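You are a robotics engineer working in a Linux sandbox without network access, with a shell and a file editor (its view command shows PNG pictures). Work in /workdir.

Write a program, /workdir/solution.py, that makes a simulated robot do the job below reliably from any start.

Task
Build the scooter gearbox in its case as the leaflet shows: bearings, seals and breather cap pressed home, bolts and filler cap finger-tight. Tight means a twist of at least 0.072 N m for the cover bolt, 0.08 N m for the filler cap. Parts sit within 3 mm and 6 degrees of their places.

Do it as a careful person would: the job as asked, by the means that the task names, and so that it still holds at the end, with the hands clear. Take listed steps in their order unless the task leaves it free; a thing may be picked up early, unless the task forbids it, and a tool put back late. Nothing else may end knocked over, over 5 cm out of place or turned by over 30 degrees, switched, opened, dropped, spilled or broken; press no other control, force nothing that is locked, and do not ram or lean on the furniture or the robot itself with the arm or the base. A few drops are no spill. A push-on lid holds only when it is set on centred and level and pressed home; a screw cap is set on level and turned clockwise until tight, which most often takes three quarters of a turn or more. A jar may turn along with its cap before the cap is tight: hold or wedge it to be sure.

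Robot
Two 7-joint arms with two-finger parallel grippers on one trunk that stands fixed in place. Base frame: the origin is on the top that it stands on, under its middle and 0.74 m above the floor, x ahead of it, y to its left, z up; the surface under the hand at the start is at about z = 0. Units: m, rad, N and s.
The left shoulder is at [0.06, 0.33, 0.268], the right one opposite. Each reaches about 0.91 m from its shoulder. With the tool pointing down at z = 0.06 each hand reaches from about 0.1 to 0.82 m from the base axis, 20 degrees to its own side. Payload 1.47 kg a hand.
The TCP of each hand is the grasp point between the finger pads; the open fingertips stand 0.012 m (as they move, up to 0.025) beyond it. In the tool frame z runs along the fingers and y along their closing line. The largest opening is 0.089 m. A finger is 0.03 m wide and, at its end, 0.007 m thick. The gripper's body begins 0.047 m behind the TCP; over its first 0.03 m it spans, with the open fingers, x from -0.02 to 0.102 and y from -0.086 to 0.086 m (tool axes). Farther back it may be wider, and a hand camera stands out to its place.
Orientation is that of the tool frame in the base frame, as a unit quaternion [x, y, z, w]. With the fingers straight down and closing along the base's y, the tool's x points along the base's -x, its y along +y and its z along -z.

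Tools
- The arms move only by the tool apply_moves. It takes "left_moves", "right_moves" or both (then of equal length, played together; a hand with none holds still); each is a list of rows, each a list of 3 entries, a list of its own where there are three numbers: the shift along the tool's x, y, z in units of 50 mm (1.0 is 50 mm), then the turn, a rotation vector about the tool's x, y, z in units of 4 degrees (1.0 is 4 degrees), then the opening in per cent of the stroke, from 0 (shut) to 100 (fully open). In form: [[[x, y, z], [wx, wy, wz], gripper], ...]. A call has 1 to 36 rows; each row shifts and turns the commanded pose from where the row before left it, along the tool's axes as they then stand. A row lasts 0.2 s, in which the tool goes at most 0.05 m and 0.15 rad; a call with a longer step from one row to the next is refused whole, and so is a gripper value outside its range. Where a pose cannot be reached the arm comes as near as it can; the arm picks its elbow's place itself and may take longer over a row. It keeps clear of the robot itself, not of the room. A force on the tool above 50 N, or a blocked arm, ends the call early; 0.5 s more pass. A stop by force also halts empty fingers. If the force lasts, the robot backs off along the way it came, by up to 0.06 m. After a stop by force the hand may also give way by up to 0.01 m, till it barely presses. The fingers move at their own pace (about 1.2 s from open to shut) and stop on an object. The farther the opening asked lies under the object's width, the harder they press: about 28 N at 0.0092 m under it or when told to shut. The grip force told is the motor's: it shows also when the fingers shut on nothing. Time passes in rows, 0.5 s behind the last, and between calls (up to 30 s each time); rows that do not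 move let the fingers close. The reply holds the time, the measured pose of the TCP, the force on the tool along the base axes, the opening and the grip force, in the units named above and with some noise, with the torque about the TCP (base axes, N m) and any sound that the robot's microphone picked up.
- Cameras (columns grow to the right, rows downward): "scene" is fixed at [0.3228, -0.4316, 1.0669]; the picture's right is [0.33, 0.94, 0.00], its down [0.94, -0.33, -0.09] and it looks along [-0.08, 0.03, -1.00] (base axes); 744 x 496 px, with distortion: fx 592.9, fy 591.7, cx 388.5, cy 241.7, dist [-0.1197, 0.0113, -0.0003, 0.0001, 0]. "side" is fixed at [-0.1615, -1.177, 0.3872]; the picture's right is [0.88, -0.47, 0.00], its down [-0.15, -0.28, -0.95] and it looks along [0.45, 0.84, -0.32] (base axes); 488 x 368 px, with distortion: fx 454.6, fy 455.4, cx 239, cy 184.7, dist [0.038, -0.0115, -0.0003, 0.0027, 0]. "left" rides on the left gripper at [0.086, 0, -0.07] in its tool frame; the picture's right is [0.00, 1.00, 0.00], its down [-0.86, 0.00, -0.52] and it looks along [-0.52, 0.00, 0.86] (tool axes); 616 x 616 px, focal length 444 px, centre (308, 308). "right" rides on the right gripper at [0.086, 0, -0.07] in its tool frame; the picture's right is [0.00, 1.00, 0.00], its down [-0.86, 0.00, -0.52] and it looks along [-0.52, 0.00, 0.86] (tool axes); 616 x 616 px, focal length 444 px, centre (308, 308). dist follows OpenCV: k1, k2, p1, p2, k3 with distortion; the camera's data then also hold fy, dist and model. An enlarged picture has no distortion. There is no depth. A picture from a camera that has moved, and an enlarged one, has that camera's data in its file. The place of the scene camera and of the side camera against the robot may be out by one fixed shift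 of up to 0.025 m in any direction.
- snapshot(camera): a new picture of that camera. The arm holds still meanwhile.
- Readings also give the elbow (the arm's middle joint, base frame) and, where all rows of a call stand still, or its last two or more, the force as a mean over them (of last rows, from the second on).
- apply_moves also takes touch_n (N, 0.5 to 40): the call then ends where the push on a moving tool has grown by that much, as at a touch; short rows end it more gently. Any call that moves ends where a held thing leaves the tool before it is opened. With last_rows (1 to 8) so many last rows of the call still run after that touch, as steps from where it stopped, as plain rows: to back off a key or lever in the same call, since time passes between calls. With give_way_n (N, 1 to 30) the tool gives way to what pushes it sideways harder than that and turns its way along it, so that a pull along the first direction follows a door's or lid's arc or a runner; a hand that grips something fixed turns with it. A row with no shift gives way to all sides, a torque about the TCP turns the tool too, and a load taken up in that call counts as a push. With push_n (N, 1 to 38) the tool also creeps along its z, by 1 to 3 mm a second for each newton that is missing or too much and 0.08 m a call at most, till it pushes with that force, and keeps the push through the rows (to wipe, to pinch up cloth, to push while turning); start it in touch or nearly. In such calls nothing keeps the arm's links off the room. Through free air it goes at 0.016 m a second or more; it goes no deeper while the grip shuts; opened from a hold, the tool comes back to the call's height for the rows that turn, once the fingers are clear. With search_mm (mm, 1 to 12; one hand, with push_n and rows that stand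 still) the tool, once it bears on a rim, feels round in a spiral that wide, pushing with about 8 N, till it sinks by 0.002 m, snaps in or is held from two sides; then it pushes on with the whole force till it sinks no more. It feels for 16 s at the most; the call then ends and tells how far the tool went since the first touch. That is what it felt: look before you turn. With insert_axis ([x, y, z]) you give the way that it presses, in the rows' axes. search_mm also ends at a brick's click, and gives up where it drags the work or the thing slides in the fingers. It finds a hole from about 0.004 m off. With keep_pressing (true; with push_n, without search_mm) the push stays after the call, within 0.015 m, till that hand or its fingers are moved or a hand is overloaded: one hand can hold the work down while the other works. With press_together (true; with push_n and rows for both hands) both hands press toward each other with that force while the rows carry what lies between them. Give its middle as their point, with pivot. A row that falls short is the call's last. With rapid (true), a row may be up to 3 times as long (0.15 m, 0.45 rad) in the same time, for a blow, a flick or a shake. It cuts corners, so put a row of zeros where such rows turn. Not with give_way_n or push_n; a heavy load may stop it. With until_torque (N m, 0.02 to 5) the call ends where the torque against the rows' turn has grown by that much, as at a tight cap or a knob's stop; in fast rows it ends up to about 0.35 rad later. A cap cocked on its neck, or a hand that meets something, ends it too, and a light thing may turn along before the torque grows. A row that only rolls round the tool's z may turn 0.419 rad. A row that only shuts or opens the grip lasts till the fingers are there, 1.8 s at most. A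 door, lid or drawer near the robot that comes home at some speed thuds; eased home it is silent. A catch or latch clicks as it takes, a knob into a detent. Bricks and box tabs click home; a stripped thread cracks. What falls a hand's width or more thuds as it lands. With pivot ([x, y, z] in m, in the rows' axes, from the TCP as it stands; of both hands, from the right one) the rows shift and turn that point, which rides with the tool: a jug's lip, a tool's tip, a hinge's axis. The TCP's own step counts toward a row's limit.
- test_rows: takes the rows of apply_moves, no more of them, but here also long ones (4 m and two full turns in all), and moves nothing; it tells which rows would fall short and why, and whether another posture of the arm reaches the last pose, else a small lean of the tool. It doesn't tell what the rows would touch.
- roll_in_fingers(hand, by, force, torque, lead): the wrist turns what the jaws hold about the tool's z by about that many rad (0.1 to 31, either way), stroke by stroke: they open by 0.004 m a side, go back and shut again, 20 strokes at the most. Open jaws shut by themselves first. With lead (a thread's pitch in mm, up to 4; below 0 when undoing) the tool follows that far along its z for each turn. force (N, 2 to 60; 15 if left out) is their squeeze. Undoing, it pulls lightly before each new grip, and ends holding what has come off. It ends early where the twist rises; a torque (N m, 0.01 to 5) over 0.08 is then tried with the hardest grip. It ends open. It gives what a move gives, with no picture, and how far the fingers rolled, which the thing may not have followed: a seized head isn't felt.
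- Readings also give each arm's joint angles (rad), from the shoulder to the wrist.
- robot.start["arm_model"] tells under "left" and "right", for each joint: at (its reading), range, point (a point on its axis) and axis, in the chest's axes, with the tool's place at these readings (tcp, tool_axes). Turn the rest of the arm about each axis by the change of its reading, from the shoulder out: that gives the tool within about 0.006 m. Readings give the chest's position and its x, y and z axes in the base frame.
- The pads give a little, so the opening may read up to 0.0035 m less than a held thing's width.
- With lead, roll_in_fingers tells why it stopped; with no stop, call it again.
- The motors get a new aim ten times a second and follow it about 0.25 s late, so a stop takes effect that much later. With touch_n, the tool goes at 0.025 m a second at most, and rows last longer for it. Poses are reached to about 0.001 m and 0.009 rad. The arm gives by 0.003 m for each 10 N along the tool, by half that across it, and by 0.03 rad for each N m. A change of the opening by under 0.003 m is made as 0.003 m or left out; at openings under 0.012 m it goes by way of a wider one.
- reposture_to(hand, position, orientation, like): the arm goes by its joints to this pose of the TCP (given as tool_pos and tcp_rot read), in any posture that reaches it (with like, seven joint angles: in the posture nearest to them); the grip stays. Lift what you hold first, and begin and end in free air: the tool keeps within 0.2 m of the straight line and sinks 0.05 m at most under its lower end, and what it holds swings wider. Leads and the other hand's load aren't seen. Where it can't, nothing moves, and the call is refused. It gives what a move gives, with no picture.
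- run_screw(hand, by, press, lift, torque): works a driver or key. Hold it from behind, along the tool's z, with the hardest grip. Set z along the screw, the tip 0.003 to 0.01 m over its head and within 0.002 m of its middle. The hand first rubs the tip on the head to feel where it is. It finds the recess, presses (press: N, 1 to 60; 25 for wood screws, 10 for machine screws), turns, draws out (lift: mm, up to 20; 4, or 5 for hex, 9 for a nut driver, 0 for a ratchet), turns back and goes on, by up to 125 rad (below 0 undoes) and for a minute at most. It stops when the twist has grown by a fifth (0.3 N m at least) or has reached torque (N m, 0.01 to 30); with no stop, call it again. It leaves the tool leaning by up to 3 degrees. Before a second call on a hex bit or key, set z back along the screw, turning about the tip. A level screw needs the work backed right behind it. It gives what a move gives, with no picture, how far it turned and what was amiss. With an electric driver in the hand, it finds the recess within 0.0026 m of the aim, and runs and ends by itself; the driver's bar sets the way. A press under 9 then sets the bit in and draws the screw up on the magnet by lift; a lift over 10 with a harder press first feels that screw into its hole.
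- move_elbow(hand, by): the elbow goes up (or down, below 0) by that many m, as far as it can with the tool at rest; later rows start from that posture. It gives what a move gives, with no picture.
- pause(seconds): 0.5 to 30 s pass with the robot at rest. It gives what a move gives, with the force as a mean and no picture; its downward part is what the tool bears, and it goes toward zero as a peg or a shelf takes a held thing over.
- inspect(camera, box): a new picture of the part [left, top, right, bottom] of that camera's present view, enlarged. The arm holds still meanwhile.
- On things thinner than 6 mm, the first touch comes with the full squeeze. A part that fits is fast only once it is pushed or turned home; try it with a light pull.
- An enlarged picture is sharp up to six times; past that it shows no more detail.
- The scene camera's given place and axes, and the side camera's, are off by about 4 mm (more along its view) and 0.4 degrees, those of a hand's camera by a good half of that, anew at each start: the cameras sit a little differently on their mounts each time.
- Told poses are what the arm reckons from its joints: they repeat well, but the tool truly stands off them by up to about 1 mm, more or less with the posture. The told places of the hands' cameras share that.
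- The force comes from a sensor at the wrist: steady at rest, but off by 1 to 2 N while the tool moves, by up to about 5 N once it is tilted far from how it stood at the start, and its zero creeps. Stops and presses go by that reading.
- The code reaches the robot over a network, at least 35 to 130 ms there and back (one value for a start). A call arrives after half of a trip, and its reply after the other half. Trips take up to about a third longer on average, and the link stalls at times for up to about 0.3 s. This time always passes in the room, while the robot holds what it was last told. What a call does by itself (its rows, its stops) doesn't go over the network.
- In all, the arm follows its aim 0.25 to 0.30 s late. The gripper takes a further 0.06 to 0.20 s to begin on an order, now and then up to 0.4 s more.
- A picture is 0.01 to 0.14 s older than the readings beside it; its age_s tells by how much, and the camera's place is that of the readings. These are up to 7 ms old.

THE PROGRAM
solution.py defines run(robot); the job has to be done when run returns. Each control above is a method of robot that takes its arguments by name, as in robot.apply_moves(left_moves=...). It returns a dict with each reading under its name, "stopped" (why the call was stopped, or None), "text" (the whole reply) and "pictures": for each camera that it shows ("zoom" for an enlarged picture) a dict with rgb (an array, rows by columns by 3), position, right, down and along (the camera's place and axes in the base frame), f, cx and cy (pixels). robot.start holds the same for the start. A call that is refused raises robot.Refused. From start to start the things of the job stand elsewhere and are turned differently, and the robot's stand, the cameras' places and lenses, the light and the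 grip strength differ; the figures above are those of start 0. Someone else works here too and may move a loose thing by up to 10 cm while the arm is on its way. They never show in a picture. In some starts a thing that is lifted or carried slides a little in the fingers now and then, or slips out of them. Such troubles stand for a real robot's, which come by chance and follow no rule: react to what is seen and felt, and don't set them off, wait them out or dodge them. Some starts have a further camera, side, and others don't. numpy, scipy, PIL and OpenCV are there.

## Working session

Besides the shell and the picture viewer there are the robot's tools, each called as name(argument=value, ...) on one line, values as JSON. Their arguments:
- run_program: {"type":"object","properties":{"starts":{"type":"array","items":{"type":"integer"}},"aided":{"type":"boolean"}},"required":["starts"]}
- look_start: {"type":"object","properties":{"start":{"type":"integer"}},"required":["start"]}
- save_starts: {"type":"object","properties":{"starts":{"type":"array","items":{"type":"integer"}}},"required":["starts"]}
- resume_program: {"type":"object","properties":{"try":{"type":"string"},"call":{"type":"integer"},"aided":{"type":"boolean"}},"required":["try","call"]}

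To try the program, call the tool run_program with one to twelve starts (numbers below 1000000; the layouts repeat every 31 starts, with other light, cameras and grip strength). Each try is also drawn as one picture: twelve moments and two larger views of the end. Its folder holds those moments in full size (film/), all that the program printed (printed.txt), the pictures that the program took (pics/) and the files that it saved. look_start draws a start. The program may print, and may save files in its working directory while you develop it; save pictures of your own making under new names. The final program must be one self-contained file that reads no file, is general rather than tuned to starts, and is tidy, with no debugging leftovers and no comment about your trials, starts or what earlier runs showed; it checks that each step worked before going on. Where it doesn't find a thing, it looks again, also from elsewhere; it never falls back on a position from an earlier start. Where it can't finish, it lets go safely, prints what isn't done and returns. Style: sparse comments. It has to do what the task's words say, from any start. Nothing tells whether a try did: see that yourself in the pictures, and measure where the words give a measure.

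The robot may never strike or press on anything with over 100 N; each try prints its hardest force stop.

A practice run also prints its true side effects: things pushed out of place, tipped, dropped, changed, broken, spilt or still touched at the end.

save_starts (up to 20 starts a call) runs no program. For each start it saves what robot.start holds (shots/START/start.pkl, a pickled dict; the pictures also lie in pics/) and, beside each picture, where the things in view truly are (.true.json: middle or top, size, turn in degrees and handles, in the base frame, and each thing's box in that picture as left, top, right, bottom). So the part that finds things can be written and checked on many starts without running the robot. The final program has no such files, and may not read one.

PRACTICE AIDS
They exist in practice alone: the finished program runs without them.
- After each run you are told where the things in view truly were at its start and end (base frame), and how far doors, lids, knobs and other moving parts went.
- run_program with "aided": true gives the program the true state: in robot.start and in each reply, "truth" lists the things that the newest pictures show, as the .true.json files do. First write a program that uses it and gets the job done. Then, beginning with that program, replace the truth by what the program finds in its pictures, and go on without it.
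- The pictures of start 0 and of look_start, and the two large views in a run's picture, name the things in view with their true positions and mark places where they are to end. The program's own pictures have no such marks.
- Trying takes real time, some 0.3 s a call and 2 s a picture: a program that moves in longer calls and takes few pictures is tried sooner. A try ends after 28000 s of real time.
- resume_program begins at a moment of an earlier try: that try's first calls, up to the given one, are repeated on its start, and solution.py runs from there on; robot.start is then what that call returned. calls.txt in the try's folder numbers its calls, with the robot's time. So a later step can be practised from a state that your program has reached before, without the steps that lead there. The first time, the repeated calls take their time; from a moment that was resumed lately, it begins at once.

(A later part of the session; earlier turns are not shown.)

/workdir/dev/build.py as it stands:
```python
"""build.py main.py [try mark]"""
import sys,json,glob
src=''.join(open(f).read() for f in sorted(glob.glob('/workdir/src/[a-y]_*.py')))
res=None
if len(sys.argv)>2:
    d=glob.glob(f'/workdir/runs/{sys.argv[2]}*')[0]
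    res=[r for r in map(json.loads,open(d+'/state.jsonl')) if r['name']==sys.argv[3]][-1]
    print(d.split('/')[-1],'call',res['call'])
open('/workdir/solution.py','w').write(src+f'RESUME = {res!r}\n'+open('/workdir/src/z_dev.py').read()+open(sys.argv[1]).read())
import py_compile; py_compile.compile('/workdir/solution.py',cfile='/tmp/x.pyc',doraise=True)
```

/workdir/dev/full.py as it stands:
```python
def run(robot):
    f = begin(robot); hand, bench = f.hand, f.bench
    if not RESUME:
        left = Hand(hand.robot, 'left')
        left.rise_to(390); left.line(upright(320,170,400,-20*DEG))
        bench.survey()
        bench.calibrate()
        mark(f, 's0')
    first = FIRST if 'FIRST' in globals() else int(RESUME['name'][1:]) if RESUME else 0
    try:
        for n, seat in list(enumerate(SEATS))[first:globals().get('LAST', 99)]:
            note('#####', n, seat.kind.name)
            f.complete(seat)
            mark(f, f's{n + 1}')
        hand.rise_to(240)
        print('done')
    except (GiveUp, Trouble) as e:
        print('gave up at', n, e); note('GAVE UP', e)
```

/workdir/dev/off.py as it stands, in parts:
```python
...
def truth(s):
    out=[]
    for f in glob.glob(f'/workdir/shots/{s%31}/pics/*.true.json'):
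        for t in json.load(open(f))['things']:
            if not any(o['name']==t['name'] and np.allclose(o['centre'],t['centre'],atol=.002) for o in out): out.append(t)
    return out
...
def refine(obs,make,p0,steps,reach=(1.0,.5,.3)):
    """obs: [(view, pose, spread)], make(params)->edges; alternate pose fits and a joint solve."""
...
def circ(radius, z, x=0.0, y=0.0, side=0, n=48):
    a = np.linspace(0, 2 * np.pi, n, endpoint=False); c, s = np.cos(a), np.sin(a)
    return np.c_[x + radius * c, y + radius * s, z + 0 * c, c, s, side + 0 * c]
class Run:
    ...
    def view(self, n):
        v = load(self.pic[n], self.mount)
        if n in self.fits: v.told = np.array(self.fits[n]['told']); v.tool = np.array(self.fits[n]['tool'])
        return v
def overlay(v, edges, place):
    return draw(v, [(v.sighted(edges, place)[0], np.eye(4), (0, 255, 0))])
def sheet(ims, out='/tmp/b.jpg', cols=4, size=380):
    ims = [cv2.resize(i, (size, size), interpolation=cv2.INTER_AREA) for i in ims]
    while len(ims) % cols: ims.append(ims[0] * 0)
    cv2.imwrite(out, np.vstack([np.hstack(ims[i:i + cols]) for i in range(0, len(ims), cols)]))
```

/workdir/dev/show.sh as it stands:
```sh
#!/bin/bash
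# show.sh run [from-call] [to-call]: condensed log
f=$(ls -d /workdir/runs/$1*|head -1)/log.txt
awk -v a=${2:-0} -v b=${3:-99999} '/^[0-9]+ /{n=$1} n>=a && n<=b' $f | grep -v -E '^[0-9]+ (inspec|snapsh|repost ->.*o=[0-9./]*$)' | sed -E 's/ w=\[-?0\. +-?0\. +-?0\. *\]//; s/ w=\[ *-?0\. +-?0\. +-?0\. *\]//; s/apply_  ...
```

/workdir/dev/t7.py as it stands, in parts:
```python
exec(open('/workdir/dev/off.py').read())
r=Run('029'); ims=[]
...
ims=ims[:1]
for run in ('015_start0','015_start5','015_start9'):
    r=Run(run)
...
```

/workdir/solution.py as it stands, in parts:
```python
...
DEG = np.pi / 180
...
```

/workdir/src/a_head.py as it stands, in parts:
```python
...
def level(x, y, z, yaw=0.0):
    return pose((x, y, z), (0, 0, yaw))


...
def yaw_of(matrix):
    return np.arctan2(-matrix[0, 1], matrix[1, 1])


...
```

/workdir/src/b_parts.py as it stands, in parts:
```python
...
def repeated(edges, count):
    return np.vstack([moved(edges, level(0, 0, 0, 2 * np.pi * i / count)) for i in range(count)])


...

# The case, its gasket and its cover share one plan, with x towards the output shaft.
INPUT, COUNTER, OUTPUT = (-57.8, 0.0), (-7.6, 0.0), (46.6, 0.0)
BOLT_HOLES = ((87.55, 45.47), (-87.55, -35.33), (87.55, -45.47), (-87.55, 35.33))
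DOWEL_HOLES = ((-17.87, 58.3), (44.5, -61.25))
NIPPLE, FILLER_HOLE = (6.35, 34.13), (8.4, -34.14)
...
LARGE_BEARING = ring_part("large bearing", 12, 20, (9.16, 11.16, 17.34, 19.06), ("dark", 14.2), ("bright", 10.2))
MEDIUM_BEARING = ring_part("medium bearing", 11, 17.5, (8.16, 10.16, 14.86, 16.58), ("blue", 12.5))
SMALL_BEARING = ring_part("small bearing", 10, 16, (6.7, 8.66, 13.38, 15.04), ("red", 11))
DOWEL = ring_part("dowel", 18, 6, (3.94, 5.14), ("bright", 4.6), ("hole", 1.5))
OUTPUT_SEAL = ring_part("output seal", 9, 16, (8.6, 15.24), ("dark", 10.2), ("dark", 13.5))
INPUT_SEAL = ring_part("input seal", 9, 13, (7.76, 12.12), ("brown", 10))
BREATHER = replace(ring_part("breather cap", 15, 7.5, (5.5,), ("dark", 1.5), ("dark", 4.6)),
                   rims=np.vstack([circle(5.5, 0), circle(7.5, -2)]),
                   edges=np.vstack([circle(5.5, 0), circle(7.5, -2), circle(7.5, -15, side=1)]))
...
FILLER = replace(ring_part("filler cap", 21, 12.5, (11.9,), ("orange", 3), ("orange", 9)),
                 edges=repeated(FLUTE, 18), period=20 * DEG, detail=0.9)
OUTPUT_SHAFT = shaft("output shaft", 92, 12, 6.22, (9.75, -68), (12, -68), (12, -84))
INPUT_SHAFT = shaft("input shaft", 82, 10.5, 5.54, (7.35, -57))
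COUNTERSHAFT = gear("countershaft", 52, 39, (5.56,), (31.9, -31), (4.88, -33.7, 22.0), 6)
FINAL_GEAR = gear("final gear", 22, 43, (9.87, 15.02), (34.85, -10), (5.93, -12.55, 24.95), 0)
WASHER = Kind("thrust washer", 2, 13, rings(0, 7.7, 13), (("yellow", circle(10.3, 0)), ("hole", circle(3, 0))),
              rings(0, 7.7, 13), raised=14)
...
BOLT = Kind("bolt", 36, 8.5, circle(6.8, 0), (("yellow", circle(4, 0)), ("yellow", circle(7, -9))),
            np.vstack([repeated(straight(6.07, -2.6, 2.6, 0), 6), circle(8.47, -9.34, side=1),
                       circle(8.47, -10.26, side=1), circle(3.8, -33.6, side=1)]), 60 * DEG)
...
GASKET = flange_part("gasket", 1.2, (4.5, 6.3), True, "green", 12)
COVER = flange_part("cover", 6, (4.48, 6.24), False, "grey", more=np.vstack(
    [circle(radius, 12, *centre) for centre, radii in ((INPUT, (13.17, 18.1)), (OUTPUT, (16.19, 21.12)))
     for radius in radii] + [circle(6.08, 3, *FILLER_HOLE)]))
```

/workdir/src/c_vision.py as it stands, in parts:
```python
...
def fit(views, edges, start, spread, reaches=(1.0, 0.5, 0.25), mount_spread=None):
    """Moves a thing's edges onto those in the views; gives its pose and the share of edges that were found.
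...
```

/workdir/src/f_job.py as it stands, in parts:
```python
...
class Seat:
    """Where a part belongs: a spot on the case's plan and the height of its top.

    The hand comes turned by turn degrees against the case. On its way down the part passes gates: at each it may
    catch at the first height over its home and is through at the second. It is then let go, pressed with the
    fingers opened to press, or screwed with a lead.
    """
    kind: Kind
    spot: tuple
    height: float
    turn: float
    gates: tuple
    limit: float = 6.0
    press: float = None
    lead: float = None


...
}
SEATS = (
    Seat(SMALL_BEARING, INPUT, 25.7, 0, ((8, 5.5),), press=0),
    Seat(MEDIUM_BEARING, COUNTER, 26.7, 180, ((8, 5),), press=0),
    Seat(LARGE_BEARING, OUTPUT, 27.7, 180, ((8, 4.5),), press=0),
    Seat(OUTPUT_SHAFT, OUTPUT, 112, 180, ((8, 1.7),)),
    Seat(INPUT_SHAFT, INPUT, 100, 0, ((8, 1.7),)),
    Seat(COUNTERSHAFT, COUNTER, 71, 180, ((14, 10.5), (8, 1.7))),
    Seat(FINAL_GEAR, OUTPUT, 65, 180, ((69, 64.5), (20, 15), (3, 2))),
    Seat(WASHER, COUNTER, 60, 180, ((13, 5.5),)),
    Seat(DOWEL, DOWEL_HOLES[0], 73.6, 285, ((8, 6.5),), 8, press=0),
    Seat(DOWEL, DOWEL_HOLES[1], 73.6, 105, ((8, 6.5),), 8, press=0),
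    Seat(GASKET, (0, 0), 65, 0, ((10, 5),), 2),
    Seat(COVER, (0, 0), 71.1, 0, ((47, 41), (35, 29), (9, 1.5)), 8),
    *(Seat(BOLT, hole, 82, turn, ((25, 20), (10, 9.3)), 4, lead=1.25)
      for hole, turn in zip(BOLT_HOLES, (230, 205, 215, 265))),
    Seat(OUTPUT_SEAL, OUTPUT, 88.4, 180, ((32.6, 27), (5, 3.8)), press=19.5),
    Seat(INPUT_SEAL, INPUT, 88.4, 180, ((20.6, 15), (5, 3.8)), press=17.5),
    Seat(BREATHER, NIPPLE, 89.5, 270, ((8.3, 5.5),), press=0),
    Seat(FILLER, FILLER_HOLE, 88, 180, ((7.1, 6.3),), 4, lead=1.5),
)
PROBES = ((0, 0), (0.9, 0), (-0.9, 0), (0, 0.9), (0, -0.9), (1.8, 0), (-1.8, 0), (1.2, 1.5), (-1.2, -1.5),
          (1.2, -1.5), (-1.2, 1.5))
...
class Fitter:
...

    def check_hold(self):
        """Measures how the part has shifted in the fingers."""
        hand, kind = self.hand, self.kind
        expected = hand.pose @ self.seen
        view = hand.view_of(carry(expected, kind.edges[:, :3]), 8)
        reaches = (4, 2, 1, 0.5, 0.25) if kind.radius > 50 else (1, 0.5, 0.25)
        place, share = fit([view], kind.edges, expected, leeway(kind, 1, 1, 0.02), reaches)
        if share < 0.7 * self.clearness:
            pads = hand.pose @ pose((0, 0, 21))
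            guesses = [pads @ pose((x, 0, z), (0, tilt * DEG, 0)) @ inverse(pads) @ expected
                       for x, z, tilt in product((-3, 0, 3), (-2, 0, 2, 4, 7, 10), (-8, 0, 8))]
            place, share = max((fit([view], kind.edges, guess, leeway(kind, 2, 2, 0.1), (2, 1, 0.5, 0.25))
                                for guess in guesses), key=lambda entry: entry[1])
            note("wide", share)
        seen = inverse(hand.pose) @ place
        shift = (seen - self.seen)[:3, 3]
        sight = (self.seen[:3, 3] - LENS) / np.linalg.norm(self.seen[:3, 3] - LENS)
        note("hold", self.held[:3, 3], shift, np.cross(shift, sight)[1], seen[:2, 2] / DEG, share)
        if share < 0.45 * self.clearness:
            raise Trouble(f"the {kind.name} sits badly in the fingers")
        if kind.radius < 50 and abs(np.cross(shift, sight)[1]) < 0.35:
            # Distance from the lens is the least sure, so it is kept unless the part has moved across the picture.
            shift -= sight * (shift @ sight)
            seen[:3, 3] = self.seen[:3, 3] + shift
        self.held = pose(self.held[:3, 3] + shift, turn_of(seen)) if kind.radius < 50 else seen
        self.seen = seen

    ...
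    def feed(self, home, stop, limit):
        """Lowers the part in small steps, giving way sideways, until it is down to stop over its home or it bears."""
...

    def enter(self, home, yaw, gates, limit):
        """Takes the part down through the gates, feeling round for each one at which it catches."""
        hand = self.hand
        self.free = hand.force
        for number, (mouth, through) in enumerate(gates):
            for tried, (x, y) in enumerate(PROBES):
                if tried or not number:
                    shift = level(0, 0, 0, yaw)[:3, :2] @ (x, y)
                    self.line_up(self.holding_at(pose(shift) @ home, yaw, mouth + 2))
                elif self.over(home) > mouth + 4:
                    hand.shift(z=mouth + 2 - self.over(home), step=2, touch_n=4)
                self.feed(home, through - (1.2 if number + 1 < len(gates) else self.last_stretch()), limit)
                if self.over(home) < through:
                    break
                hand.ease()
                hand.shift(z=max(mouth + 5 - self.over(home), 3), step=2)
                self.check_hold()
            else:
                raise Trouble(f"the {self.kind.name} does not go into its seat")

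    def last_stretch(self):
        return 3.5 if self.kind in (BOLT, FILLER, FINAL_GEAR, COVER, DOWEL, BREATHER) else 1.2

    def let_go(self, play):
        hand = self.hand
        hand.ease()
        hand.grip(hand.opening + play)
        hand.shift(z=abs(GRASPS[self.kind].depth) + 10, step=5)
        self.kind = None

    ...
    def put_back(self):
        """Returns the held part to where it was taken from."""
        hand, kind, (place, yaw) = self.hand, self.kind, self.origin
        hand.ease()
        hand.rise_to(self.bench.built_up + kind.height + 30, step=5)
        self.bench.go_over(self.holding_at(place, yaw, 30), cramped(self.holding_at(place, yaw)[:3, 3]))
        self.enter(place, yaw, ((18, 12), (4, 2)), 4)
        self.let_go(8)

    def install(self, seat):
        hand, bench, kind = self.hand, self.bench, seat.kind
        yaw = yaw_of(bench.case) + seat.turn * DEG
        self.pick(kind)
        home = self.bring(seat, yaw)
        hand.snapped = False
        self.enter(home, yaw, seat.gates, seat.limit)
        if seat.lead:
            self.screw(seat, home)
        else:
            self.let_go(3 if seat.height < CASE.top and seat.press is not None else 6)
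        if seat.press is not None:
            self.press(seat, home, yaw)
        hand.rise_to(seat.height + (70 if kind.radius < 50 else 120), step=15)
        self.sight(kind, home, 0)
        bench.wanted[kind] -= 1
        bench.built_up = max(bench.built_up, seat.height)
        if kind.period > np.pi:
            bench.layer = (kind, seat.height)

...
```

View /tmp/b.jpg

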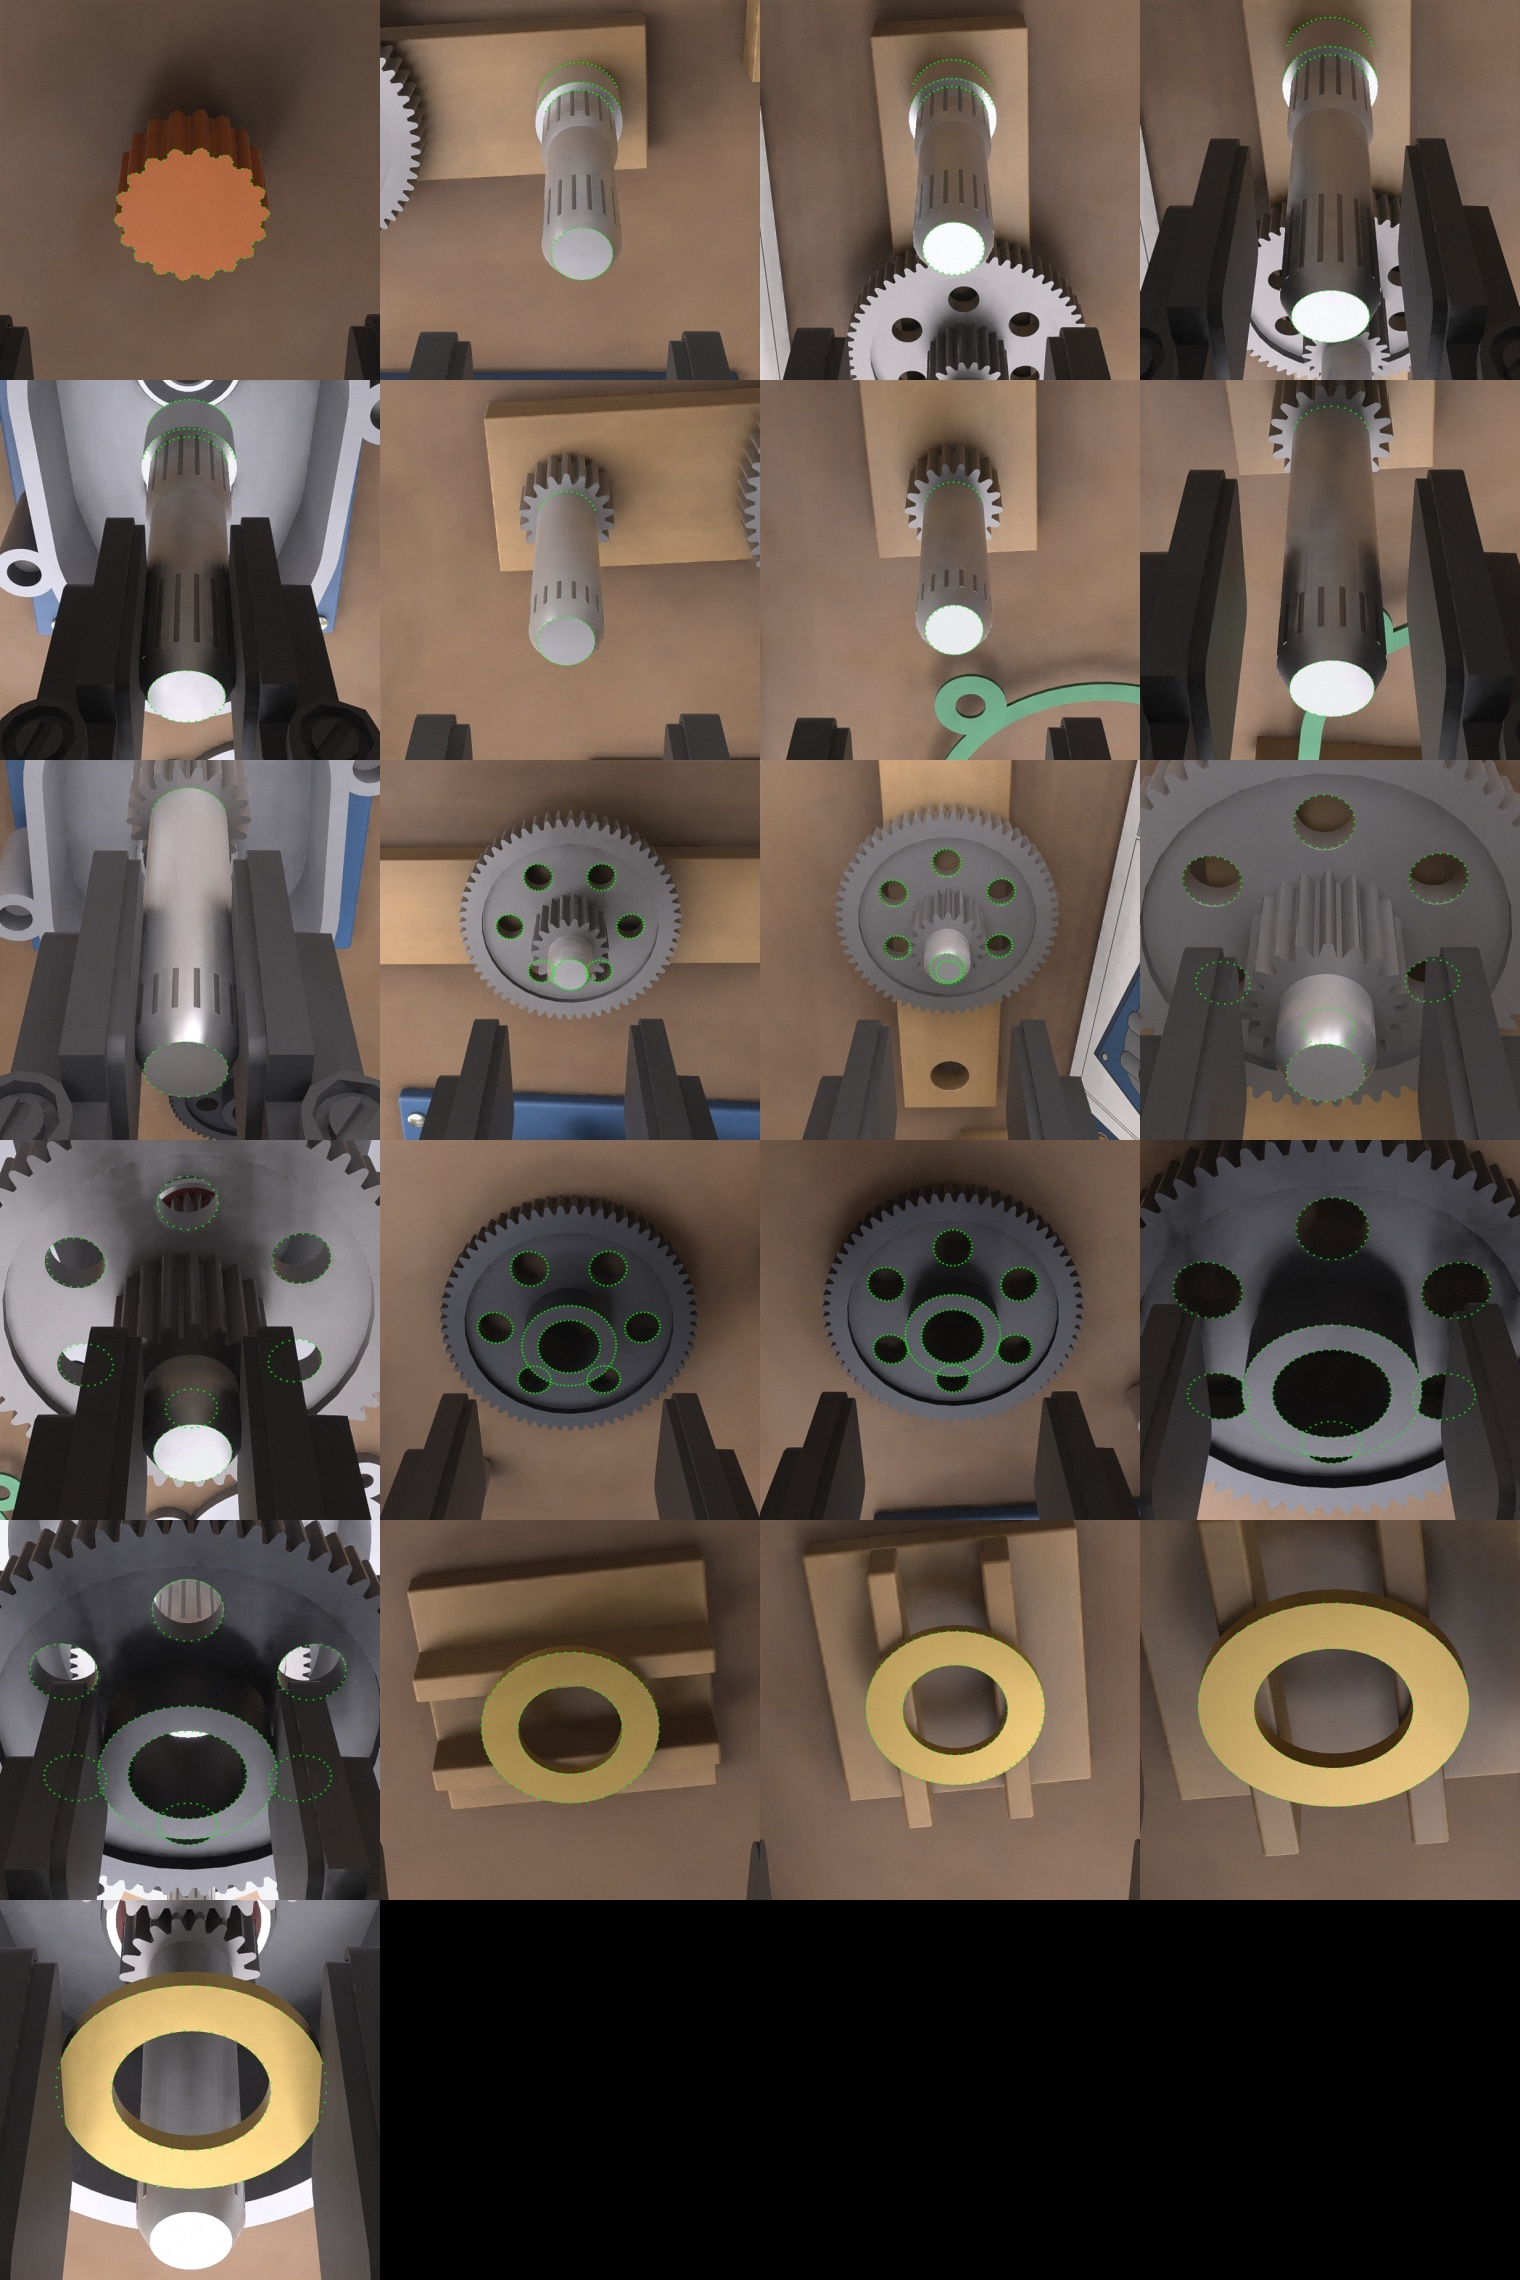

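```bash
cd /workdir && cat > dev/t8.py <<'E'
exec(open('/workdir/dev/off.py').read())
runs=[Run(r) for r in ('015_start0','015_start9','021_start0')]
def gather(name,sp_rest,sp_hand):
    obs=[]
    for r in runs:
        for n,f in r.fits.items():
            if f['kind']==[name] and f['by']!='locate' and not f['others']:
                v=r.view(n); v.mount=np.array(f['mount']); P=np.array(f['found'])
                if f['by']!='check_hold' and name not in('gasket','cover'): P=level(*np.array(f['start'])[:3,3],yaw_of(P)); P[2,3]=KIND.top
                obs.append((v,P,np.array(sp_hand if f['by']=='check_hold' else sp_rest)))
    return obs
def report(name,obs,make,p0,steps,reach):
    p,poses=refine(obs,make,p0,np.array(steps),reach); print(name,p)
    for o,q in zip(obs,poses):
        g=fit([o[0]],make(p),q,(1,1,1,.02,.02,.01)); print('   ',g[0][:3,3],(g[0]-q)[:3,3],g[0][:2,2]/DEG,round(g[1],2))
    return [overlay(o[0],make(p),q) for o,q in zip(obs,poses)]
ims=[]
KIND=OUTPUT_SHAFT
obs=gather('output shaft',(2,2,.2,.01,.01,.001),(2,2,1,.02,.02,.001))
make=lambda p: np.vstack([circ(p[0],0),circ(p[1],p[2],side=1),circ(p[3],p[2],side=1),circ(p[3],p[4],side=1)])
ims+=report('out',obs,make,(6.22,9.75,-68,12.8,-82),(.2,.5,2,.5,2),(1,.7,.4,.3))[:4]
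ims+=[o[0].rgb[...,::-1].astype(np.uint8) for o in obs[:4]]
sheet(ims,cols=4,size=480)
KIND=COUNTERSHAFT
obs=gather('countershaft',(2,2,.2,.01,.01,.05),(2,2,1,.02,.02,.05))
make=lambda p: np.vstack([circ(p[0],0),repeated(circ(p[1],p[2],p[3],n=24),6)])
report('counter',obs,make,(5.56,4.88,-33.7,22.0),(.2,.3,1,.5),(.7,.4,.3))
E
python dev/t8.py
```

```text
out [  6.22   9.73 -68.8   11.96 -83.65]
    [ 426.82 -486.92   97.47] [-0.18 -0.02 -0.3 ] [-0.21 -0.06] 0.9
    [ 426.6  -487.87   98.25] [-0.   -0.03  0.03] [-0.07 -0.14] 0.89
    [ 240.72 -478.36  168.49] [ 0.    0.01 -0.  ] [ 0.52 -0.07] 0.86
    [ 444.62 -507.29   97.74] [ 0.08  0.   -0.13] [ 0.26 -0.07] 0.92
    [ 444.21 -508.18   98.57] [-0.   -0.1   0.09] [ 0.04 -0.05] 0.91
    [ 288.99 -477.05  167.59] [ 0.  0. -0.] [-0.27 -0.09] 0.87
counter [  5.52   4.95 -33.44  21.97]
    [ 421.88 -402.07   57.33] [-0.04 -0.   -0.07] [-0.27 -0.12] 0.85
    [ 421.42 -402.11   58.03] [-0.   0.1  0.1] [-0.08 -0.37] 0.67
    [ 239.69 -422.7   176.28] [ 0.   -0.04  0.04] [-1.32 -0.42] 0.74
    [ 444.01 -422.57   58.32] [-0.01 -0.01  0.  ] [-0.07 -0.11] 0.84
    [ 443.94 -422.13   58.49] [0.   0.01 0.01] [ 0.07 -0.27] 0.67
    [ 289.62 -422.61  175.65] [-0.    0.01 -0.01] [ 0.34 -0.07] 0.72
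```

View /tmp/b.jpg

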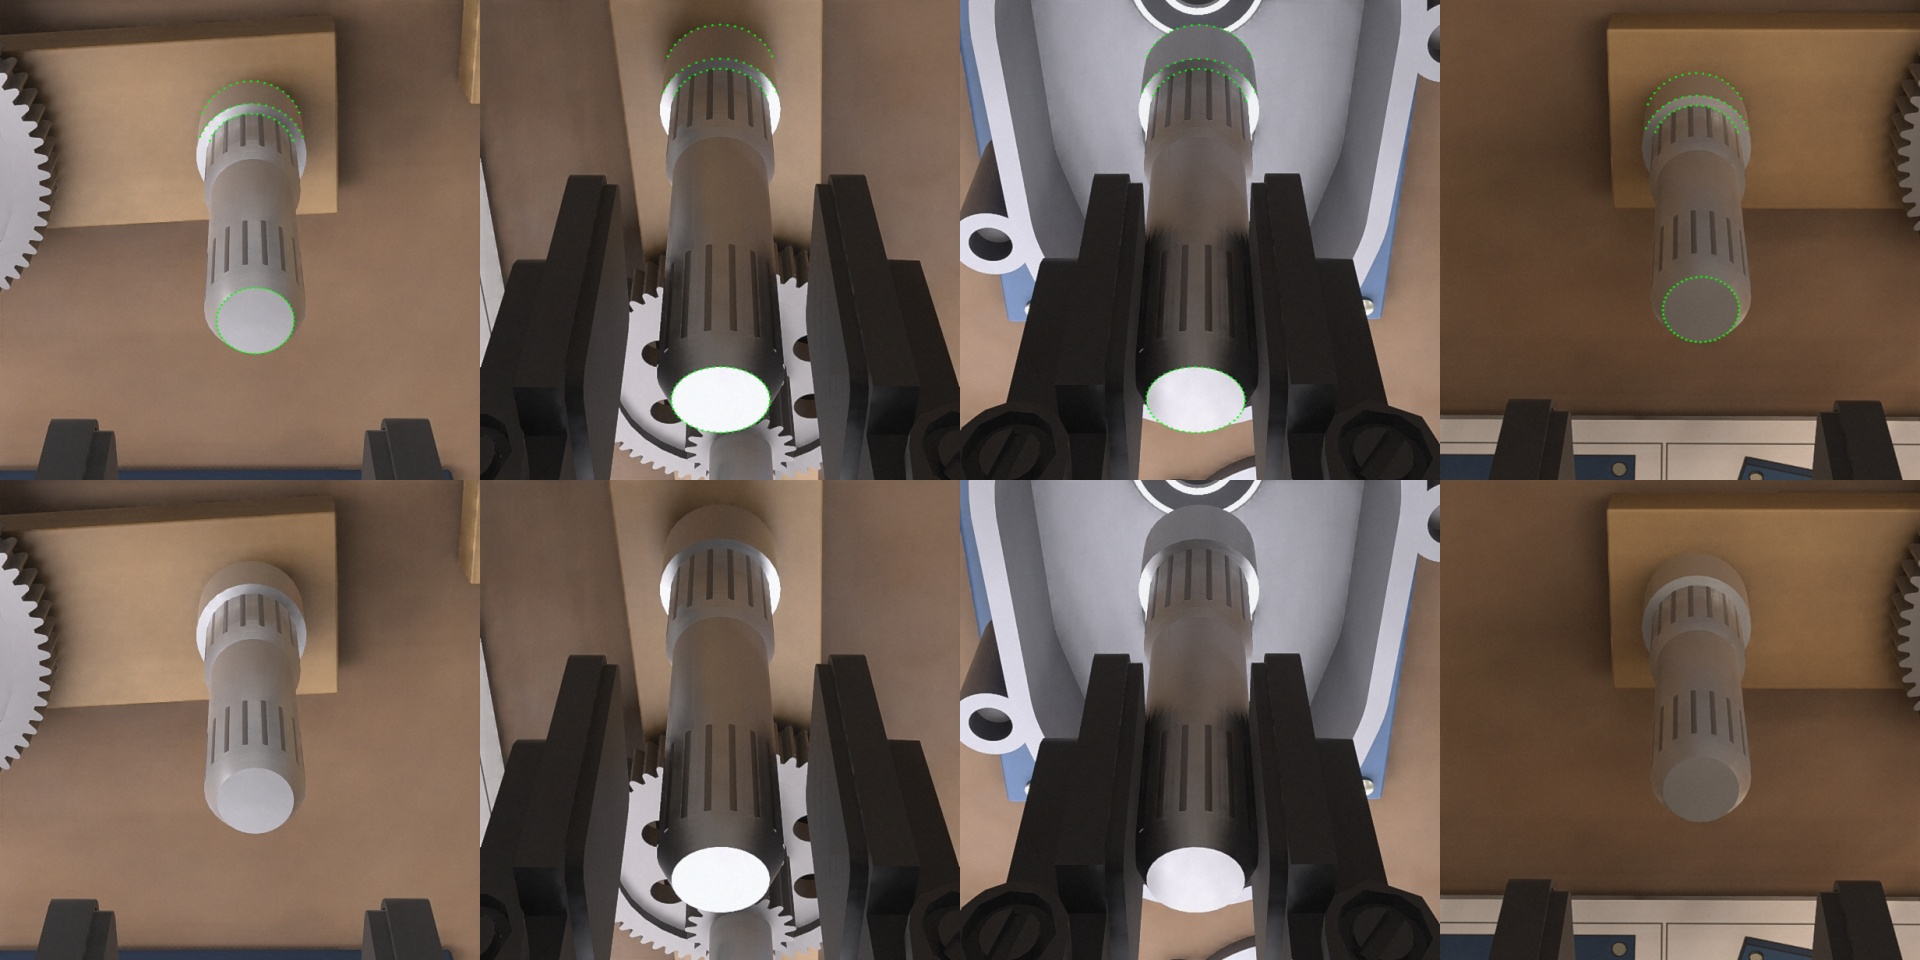

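```bash
cd /workdir && python - <<'E'
p='src/b_parts.py'
s=open(p).read()
s=s.replace("(9.75, -68), (12, -68), (12, -84))","(9.73, -68.85), (11.97, -68.85), (11.97, -83.7))")
s=s.replace("(5.56,), (31.9, -31), (4.88, -33.7, 22.0)","(5.52,), (31.9, -31), (4.95, -33.45, 21.97)")
open(p,'w').write(s)
E
grep -E "look|hold|ref |locate" runs/021_start0/log.txt | cut -c1-150; python dev/build.py dev/full.py 029_start0 s19
```

```text
   look dowel [-1.57  0.64 -0.07] -0.07 1.00
   ref [-0.59  0.36 -0.22] [-0.12 -0.07] 1.00
   hold [ 0.09  0.27 12.47] [-0.49 -0.26 12.66] [-0.3  -0.26 12.47] [-0.07 -0.02] 1.00 [ 85.3   -0.38 -69.68]
   locate [ 0.04 -0.08  0.35] 0.05 0.74
   locate [ 0.14 -0.52  0.81] 0.01 0.56
   hold [-0.3  -0.26 12.47] [-0.55 -0.26 12.68] [-0.34 -0.26 12.47] [ 0.15 -0.02] 1.00 [ 85.29  -0.39 -69.67]
   hold [-0.34 -0.26 12.47] [-0.57 -0.25 12.68] [-0.36 -0.25 12.48] [0.34 0.04] 1.00 [ 85.3   -0.39 -69.67]
   look gasket [-2.55 -1.27  3.35] -1.16 0.77
   ref [-0.39  0.08  0.02] [0.02 0.33] 0.64
   hold [-1.43 49.   20.28] [ 0.09 48.97 21.  ] [ 0.09 48.97 21.  ] [0.5  0.29] 0.49 [ 85.29  -0.38 -69.69]
   locate [ 0.13 -0.55 -0.04] -0.05 0.48
   locate [-0.25 -0.36  0.4 ] 0.00 0.37
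   hold [ 0.09 48.97 21.  ] [ 0.35 49.   20.68] [ 0.35 49.   20.68] [0.37 0.32] 0.49 [ 85.29  -0.37 -69.71]
   locate [-0.39  0.03 -0.66] 0.10 0.58
   look cover [ 2.56 -1.01  3.68] -0.47 0.94
   ref [-0.17  0.08  0.61] [-0.18 -0.07] 0.76
   hold [-0.04 46.84 26.06] [ 0.54 46.4  25.43] [ 0.54 46.4  25.43] [0.01 0.08] 0.73 [ 85.28  -0.36 -69.69]
   locate [-0.17  0.51  0.19] 0.15 0.33
   locate [-0.32  0.36 -0.02] 0.09 0.34
   hold [ 0.54 46.4  25.43] [ 0.53 46.41 25.4 ] [ 0.53 46.41 25.4 ] [0.   0.07] 0.71 [ 85.28  -0.34 -69.68]
   locate [ 0.33  0.26 -0.19] 0.05 0.73
029_start0 call 1280
```

resume_program(try="029_start0", call=1280, aided=true)

```text
start 0: the program ran to its end; ended at 2206 s after 60 calls; force stops 0; side effects: none; picture: runs/030_start0/film.png
truly, at the start (base frame, m): input shaft middle [0.417, -0.317, 0.047], turned -87.0 degrees; countershaft middle [0.422, -0.402, 0.032], turned -87.0 degrees; output shaft middle [0.427, -0.487, 0.052], turned -87.0 degrees; final gear middle [0.273, -0.648, 0.011], turned -94.0 degrees; thrust washer middle [0.386, -0.597, 0.015], turned -106.0 degrees; hollow dowel middle [0.116, -0.6, 0.009], turned -68.0 degrees; hollow dowel middle [0.203, -0.604, 0.009], turned -57.0 degrees; case gasket middle [0.375, -0.154, 0.013], turned -97.0 degrees; gearbox cover middle [0.176, -0.138, 0.009], turned -68.0 degrees; small ball bearing middle [0.156, -0.641, 0.005], turned -98.0 degrees; medium ball bearing middle [0.157, -0.718, 0.006], turned -82.0 degrees; large ball bearing middle [0.07, -0.696, 0.006], turned -77.0 degrees; cover bolt middle [0.448, -0.548, 0.018], turned -88.0 degrees; cover bolt middle [0.45, -0.584, 0.018], turned -88.0 degrees; cover bolt middle [0.451,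 -0.62, 0.018], turned -88.0 degrees; cover bolt middle [0.452, -0.656, 0.018], turned -88.0 degrees
truly, at the end (base frame, m): input shaft middle [0.24, -0.373, 0.059], turned 94.0 degrees; output shaft middle [0.24, -0.477, 0.066], turned -87.0 degrees; hollow dowel middle [0.298, -0.413, 0.065], turned 36.0 degrees; hollow dowel middle [0.179, -0.475, 0.065], turned -161.0 degrees; case gasket middle [0.239, -0.432, 0.065], turned -90.0 degrees; gearbox cover middle [0.238, -0.431, 0.074], turned -90.0 degrees; cover bolt middle [0.285, -0.518, 0.064], turned -69.0 degrees; cover bolt middle [0.275, -0.343, 0.064], turned 51.0 degrees; cover bolt middle [0.195, -0.518, 0.064], turned -18.0 degrees; cover bolt middle [0.205, -0.343, 0.064], turned 1.0 degrees; small oil seal middle [0.24, -0.373, 0.084], turned -145.0 degrees; large oil seal middle [0.24, -0.477, 0.084], turned -106.0 degrees; filler cap middle [0.206, -0.439, 0.078], turned -122.0 degrees; breather cap middle [0.274, -0.437, 0.082], turned -40.0 degrees; shaft holder middle [0.421, -0.402, 0.007], turned -87.0 degrees; washer rest middle [0.386, -0.597, 0.007], turned -106.0 degrees
done
```

```bash
cd /workdir; W=260 dev/show.sh 030 | grep -E '^ |^=|roll_i|STOP|REFUS|reach|heard'; python - <<'E'
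import json
for l in open('/workdir/runs/030_start0/truth.jsonl'):
    d=json.loads(l); print(d['n'],[t[1:] for t in d['t'] if 'filler' in t[0]])
E
```

```text
 ##### 19 filler cap
 look filler cap [-0.55 -0.19 -0.07] -0.07 1.00
 grip 24.30 [-0.27 0.3 -0.93] [-0.7 -0.8 0.1]
 ref [ 0.34 -0.1 15.87] [ 0.41 -0.14 15.87] [ 0.11 -0.14 16.18] [0.19 0.11] 0.88 0.88
1291 reposture_to REFUSED it found no way there; nothing moved
1293 reposture_to REFUSED it found no way there; nothing moved
 hold [ 0.41 -0.14 15.87] [ 0.03 -0.01 -0.04] 0.01 [0.15 0.02] 0.89
 locate [-0.33 0.39 -0.07] -0.04 0.58
 hold [ 0.4 -0.15 15.87] [ 0.06 -0. -0.05] -0.01 [0.11 0.09] 0.90
 locate [-0.16 0.12 0.11] -0.00 0.52
 lined [0.43 0.21 0.65]
 lined [-0.67 0.51 0.45]
 lined [ 0.13 0.11 -0.15]
 fed 5.65 [-1.9 0.8 9.4]
1321 roll_i by=13 force=15 torque=0.1 lead=1.5 -> t=2133 p=[ 204.1 -440.8 106.2] yaw=153.7 tilt=[0.1 0.1] F=[-0.7 -0.3 -0.3] T=[ 0.03 -0.12 -0.02] o=37.2/0 || fingers rolled: 8.203 strokes: 10
 sight filler cap [-0. -0. 2.99] [0.03 0.03] 0.96
1325 roll_i by=13 force=15 torque=0.1 lead=1.5 -> t=2192 p=[ 205.6 -439.6 105.3] yaw=26.3 tilt=[-0.5 0.6] F=[-0.6 -0.6 -0.1] T=[ 0.09 -0.11 -0.02] o=36.3/0 STOP the twist at the wrist rose to the torque asked for || fingers rolled: 10.42 strokes: 6
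 sight filler cap [-0.26 -0.56 0.62] [0.04 0.03] 0.96
 twists -0.03 [0.14 0.15 0.15] 24.30
 sight filler cap [-0.27 -0.41 0.8 ] [0.12 0.06] 0.99
===== s20 at call 1337
1284 [[[0.29, -0.725, 0.011], -95.0, 0, [0.0, 0.021]]]
1288 [[[0.29, -0.725, 0.011], -95.0, 0, [0.0, 0.021]]]
1305 [[[0.206, -0.438, 0.138], -125.0, 0, [0.127, 0.149]]]
1306 [[[0.206, -0.438, 0.138], -125.0, 0, [0.128, 0.149]]]
1308 [[[0.205, -0.438, 0.089], -125.0, 0, [0.078, 0.1]]]
1309 [[[0.205, -0.438, 0.089], -125.0, 0, [0.078, 0.1]]]
1323 [[[0.206, -0.439, 0.081], 127.0, 0, [0.07, 0.091]]]
1327 [[[0.206, -0.439, 0.078], -118.0, 0, [0.068, 0.089]]]
1336 [[[0.206, -0.439, 0.078], -122.0, 0, [0.068, 0.089]]]
```

```bash
cd /workdir && python - <<'E'
p='src/f_job.py'
s=open(p).read()
old=s[s.index("SEATS = ("):s.index("PROBES = (")]
s=s.replace(old,'''SEATS = (
    Seat(SMALL_BEARING, INPUT, 25.7, 0, ((8, 5.5),), 4.3, press=0),
    Seat(MEDIUM_BEARING, COUNTER, 26.7, 180, ((8, 5),), 3.8, press=0),
    Seat(LARGE_BEARING, OUTPUT, 27.7, 180, ((8, 4.5),), 3.3, press=0),
    Seat(OUTPUT_SHAFT, OUTPUT, 112, 180, ((8, 2),), 0),
    Seat(INPUT_SHAFT, INPUT, 100, 0, ((8, 2),), 0),
    Seat(COUNTERSHAFT, COUNTER, 71, 180, ((14, 10.5), (8, 2)), 0),
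    Seat(FINAL_GEAR, OUTPUT, 65, 180, ((69, 64.5), (20, 15), (3, 2.5)), -1),
    Seat(WASHER, COUNTER, 60, 180, ((13, 6),), 4),
    Seat(DOWEL, DOWEL_HOLES[0], 73.6, 285, ((8, 6.8),), 3, 8, press=0),
    Seat(DOWEL, DOWEL_HOLES[1], 73.6, 105, ((8, 6.8),), 3, 8, press=0),
    Seat(GASKET, (0, 0), 65, 0, ((10, 5.5),), 3.7, 2),
    Seat(COVER, (0, 0), 71.1, 0, ((47, 41), (35, 29), (9, 1.8)), -1.5, 8),
    *(Seat(BOLT, hole, 82, turn, ((25, 20), (11, 10.5)), 6, 4, lead=1.25)
      for hole, turn in zip(BOLT_HOLES, (230, 205, 215, 265))),
    Seat(OUTPUT_SEAL, OUTPUT, 88.4, 180, ((32.6, 27), (5, 3.8)), 1.5, press=19.5),
    Seat(INPUT_SEAL, INPUT, 88.4, 180, ((20.6, 15), (5, 3.8)), 1.5, press=17.5),
    Seat(BREATHER, NIPPLE, 89.5, 270, ((8.3, 5.5),), 1, press=0),
    Seat(FILLER, FILLER_HOLE, 88.6, 180, ((7, 6.1),), 2.5, 4, lead=1.5),
)
''')
s=s.replace('''    catch at the first height over its home and is through at the second. It is then let go, pressed with the
    fingers opened to press, or screwed with a lead.
''','''    catch at the first height over its home and is through at the second. It is lowered to stop over its home, or
    until it bears with limit N. It is then let go, pressed with the fingers opened to press, or screwed with a lead.
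''').replace("""    gates: tuple
""","""    gates: tuple
    stop: float
""")
s=s.replace("def enter(self, home, yaw, gates, limit):","def enter(self, home, yaw, gates, stop, limit):")
s=s.replace("self.feed(home, through - (1.2 if number + 1 < len(gates) else self.last_stretch()), limit)","self.feed(home, through - 1.2 if number + 1 < len(gates) else stop, limit)")
old=s[s.index("    def last_stretch"):s.index("    def let_go")]
s=s.replace(old,"")
s=s.replace("self.enter(place, yaw, ((18, 12), (4, 2)), 4)","self.enter(place, yaw, ((18, 12), (4, 2)), -1, 4)")
s=s.replace("self.enter(home, yaw, seat.gates, seat.limit)","self.enter(home, yaw, seat.gates, seat.stop, seat.limit)")
open(p,'w').write(s)
p='src/d_hand.py'
s=open(p).read()
s=s.replace("< 143)","< 146)")
open(p,'w').write(s)
E
python dev/build.py dev/full.py
```

```text
(no output)
```

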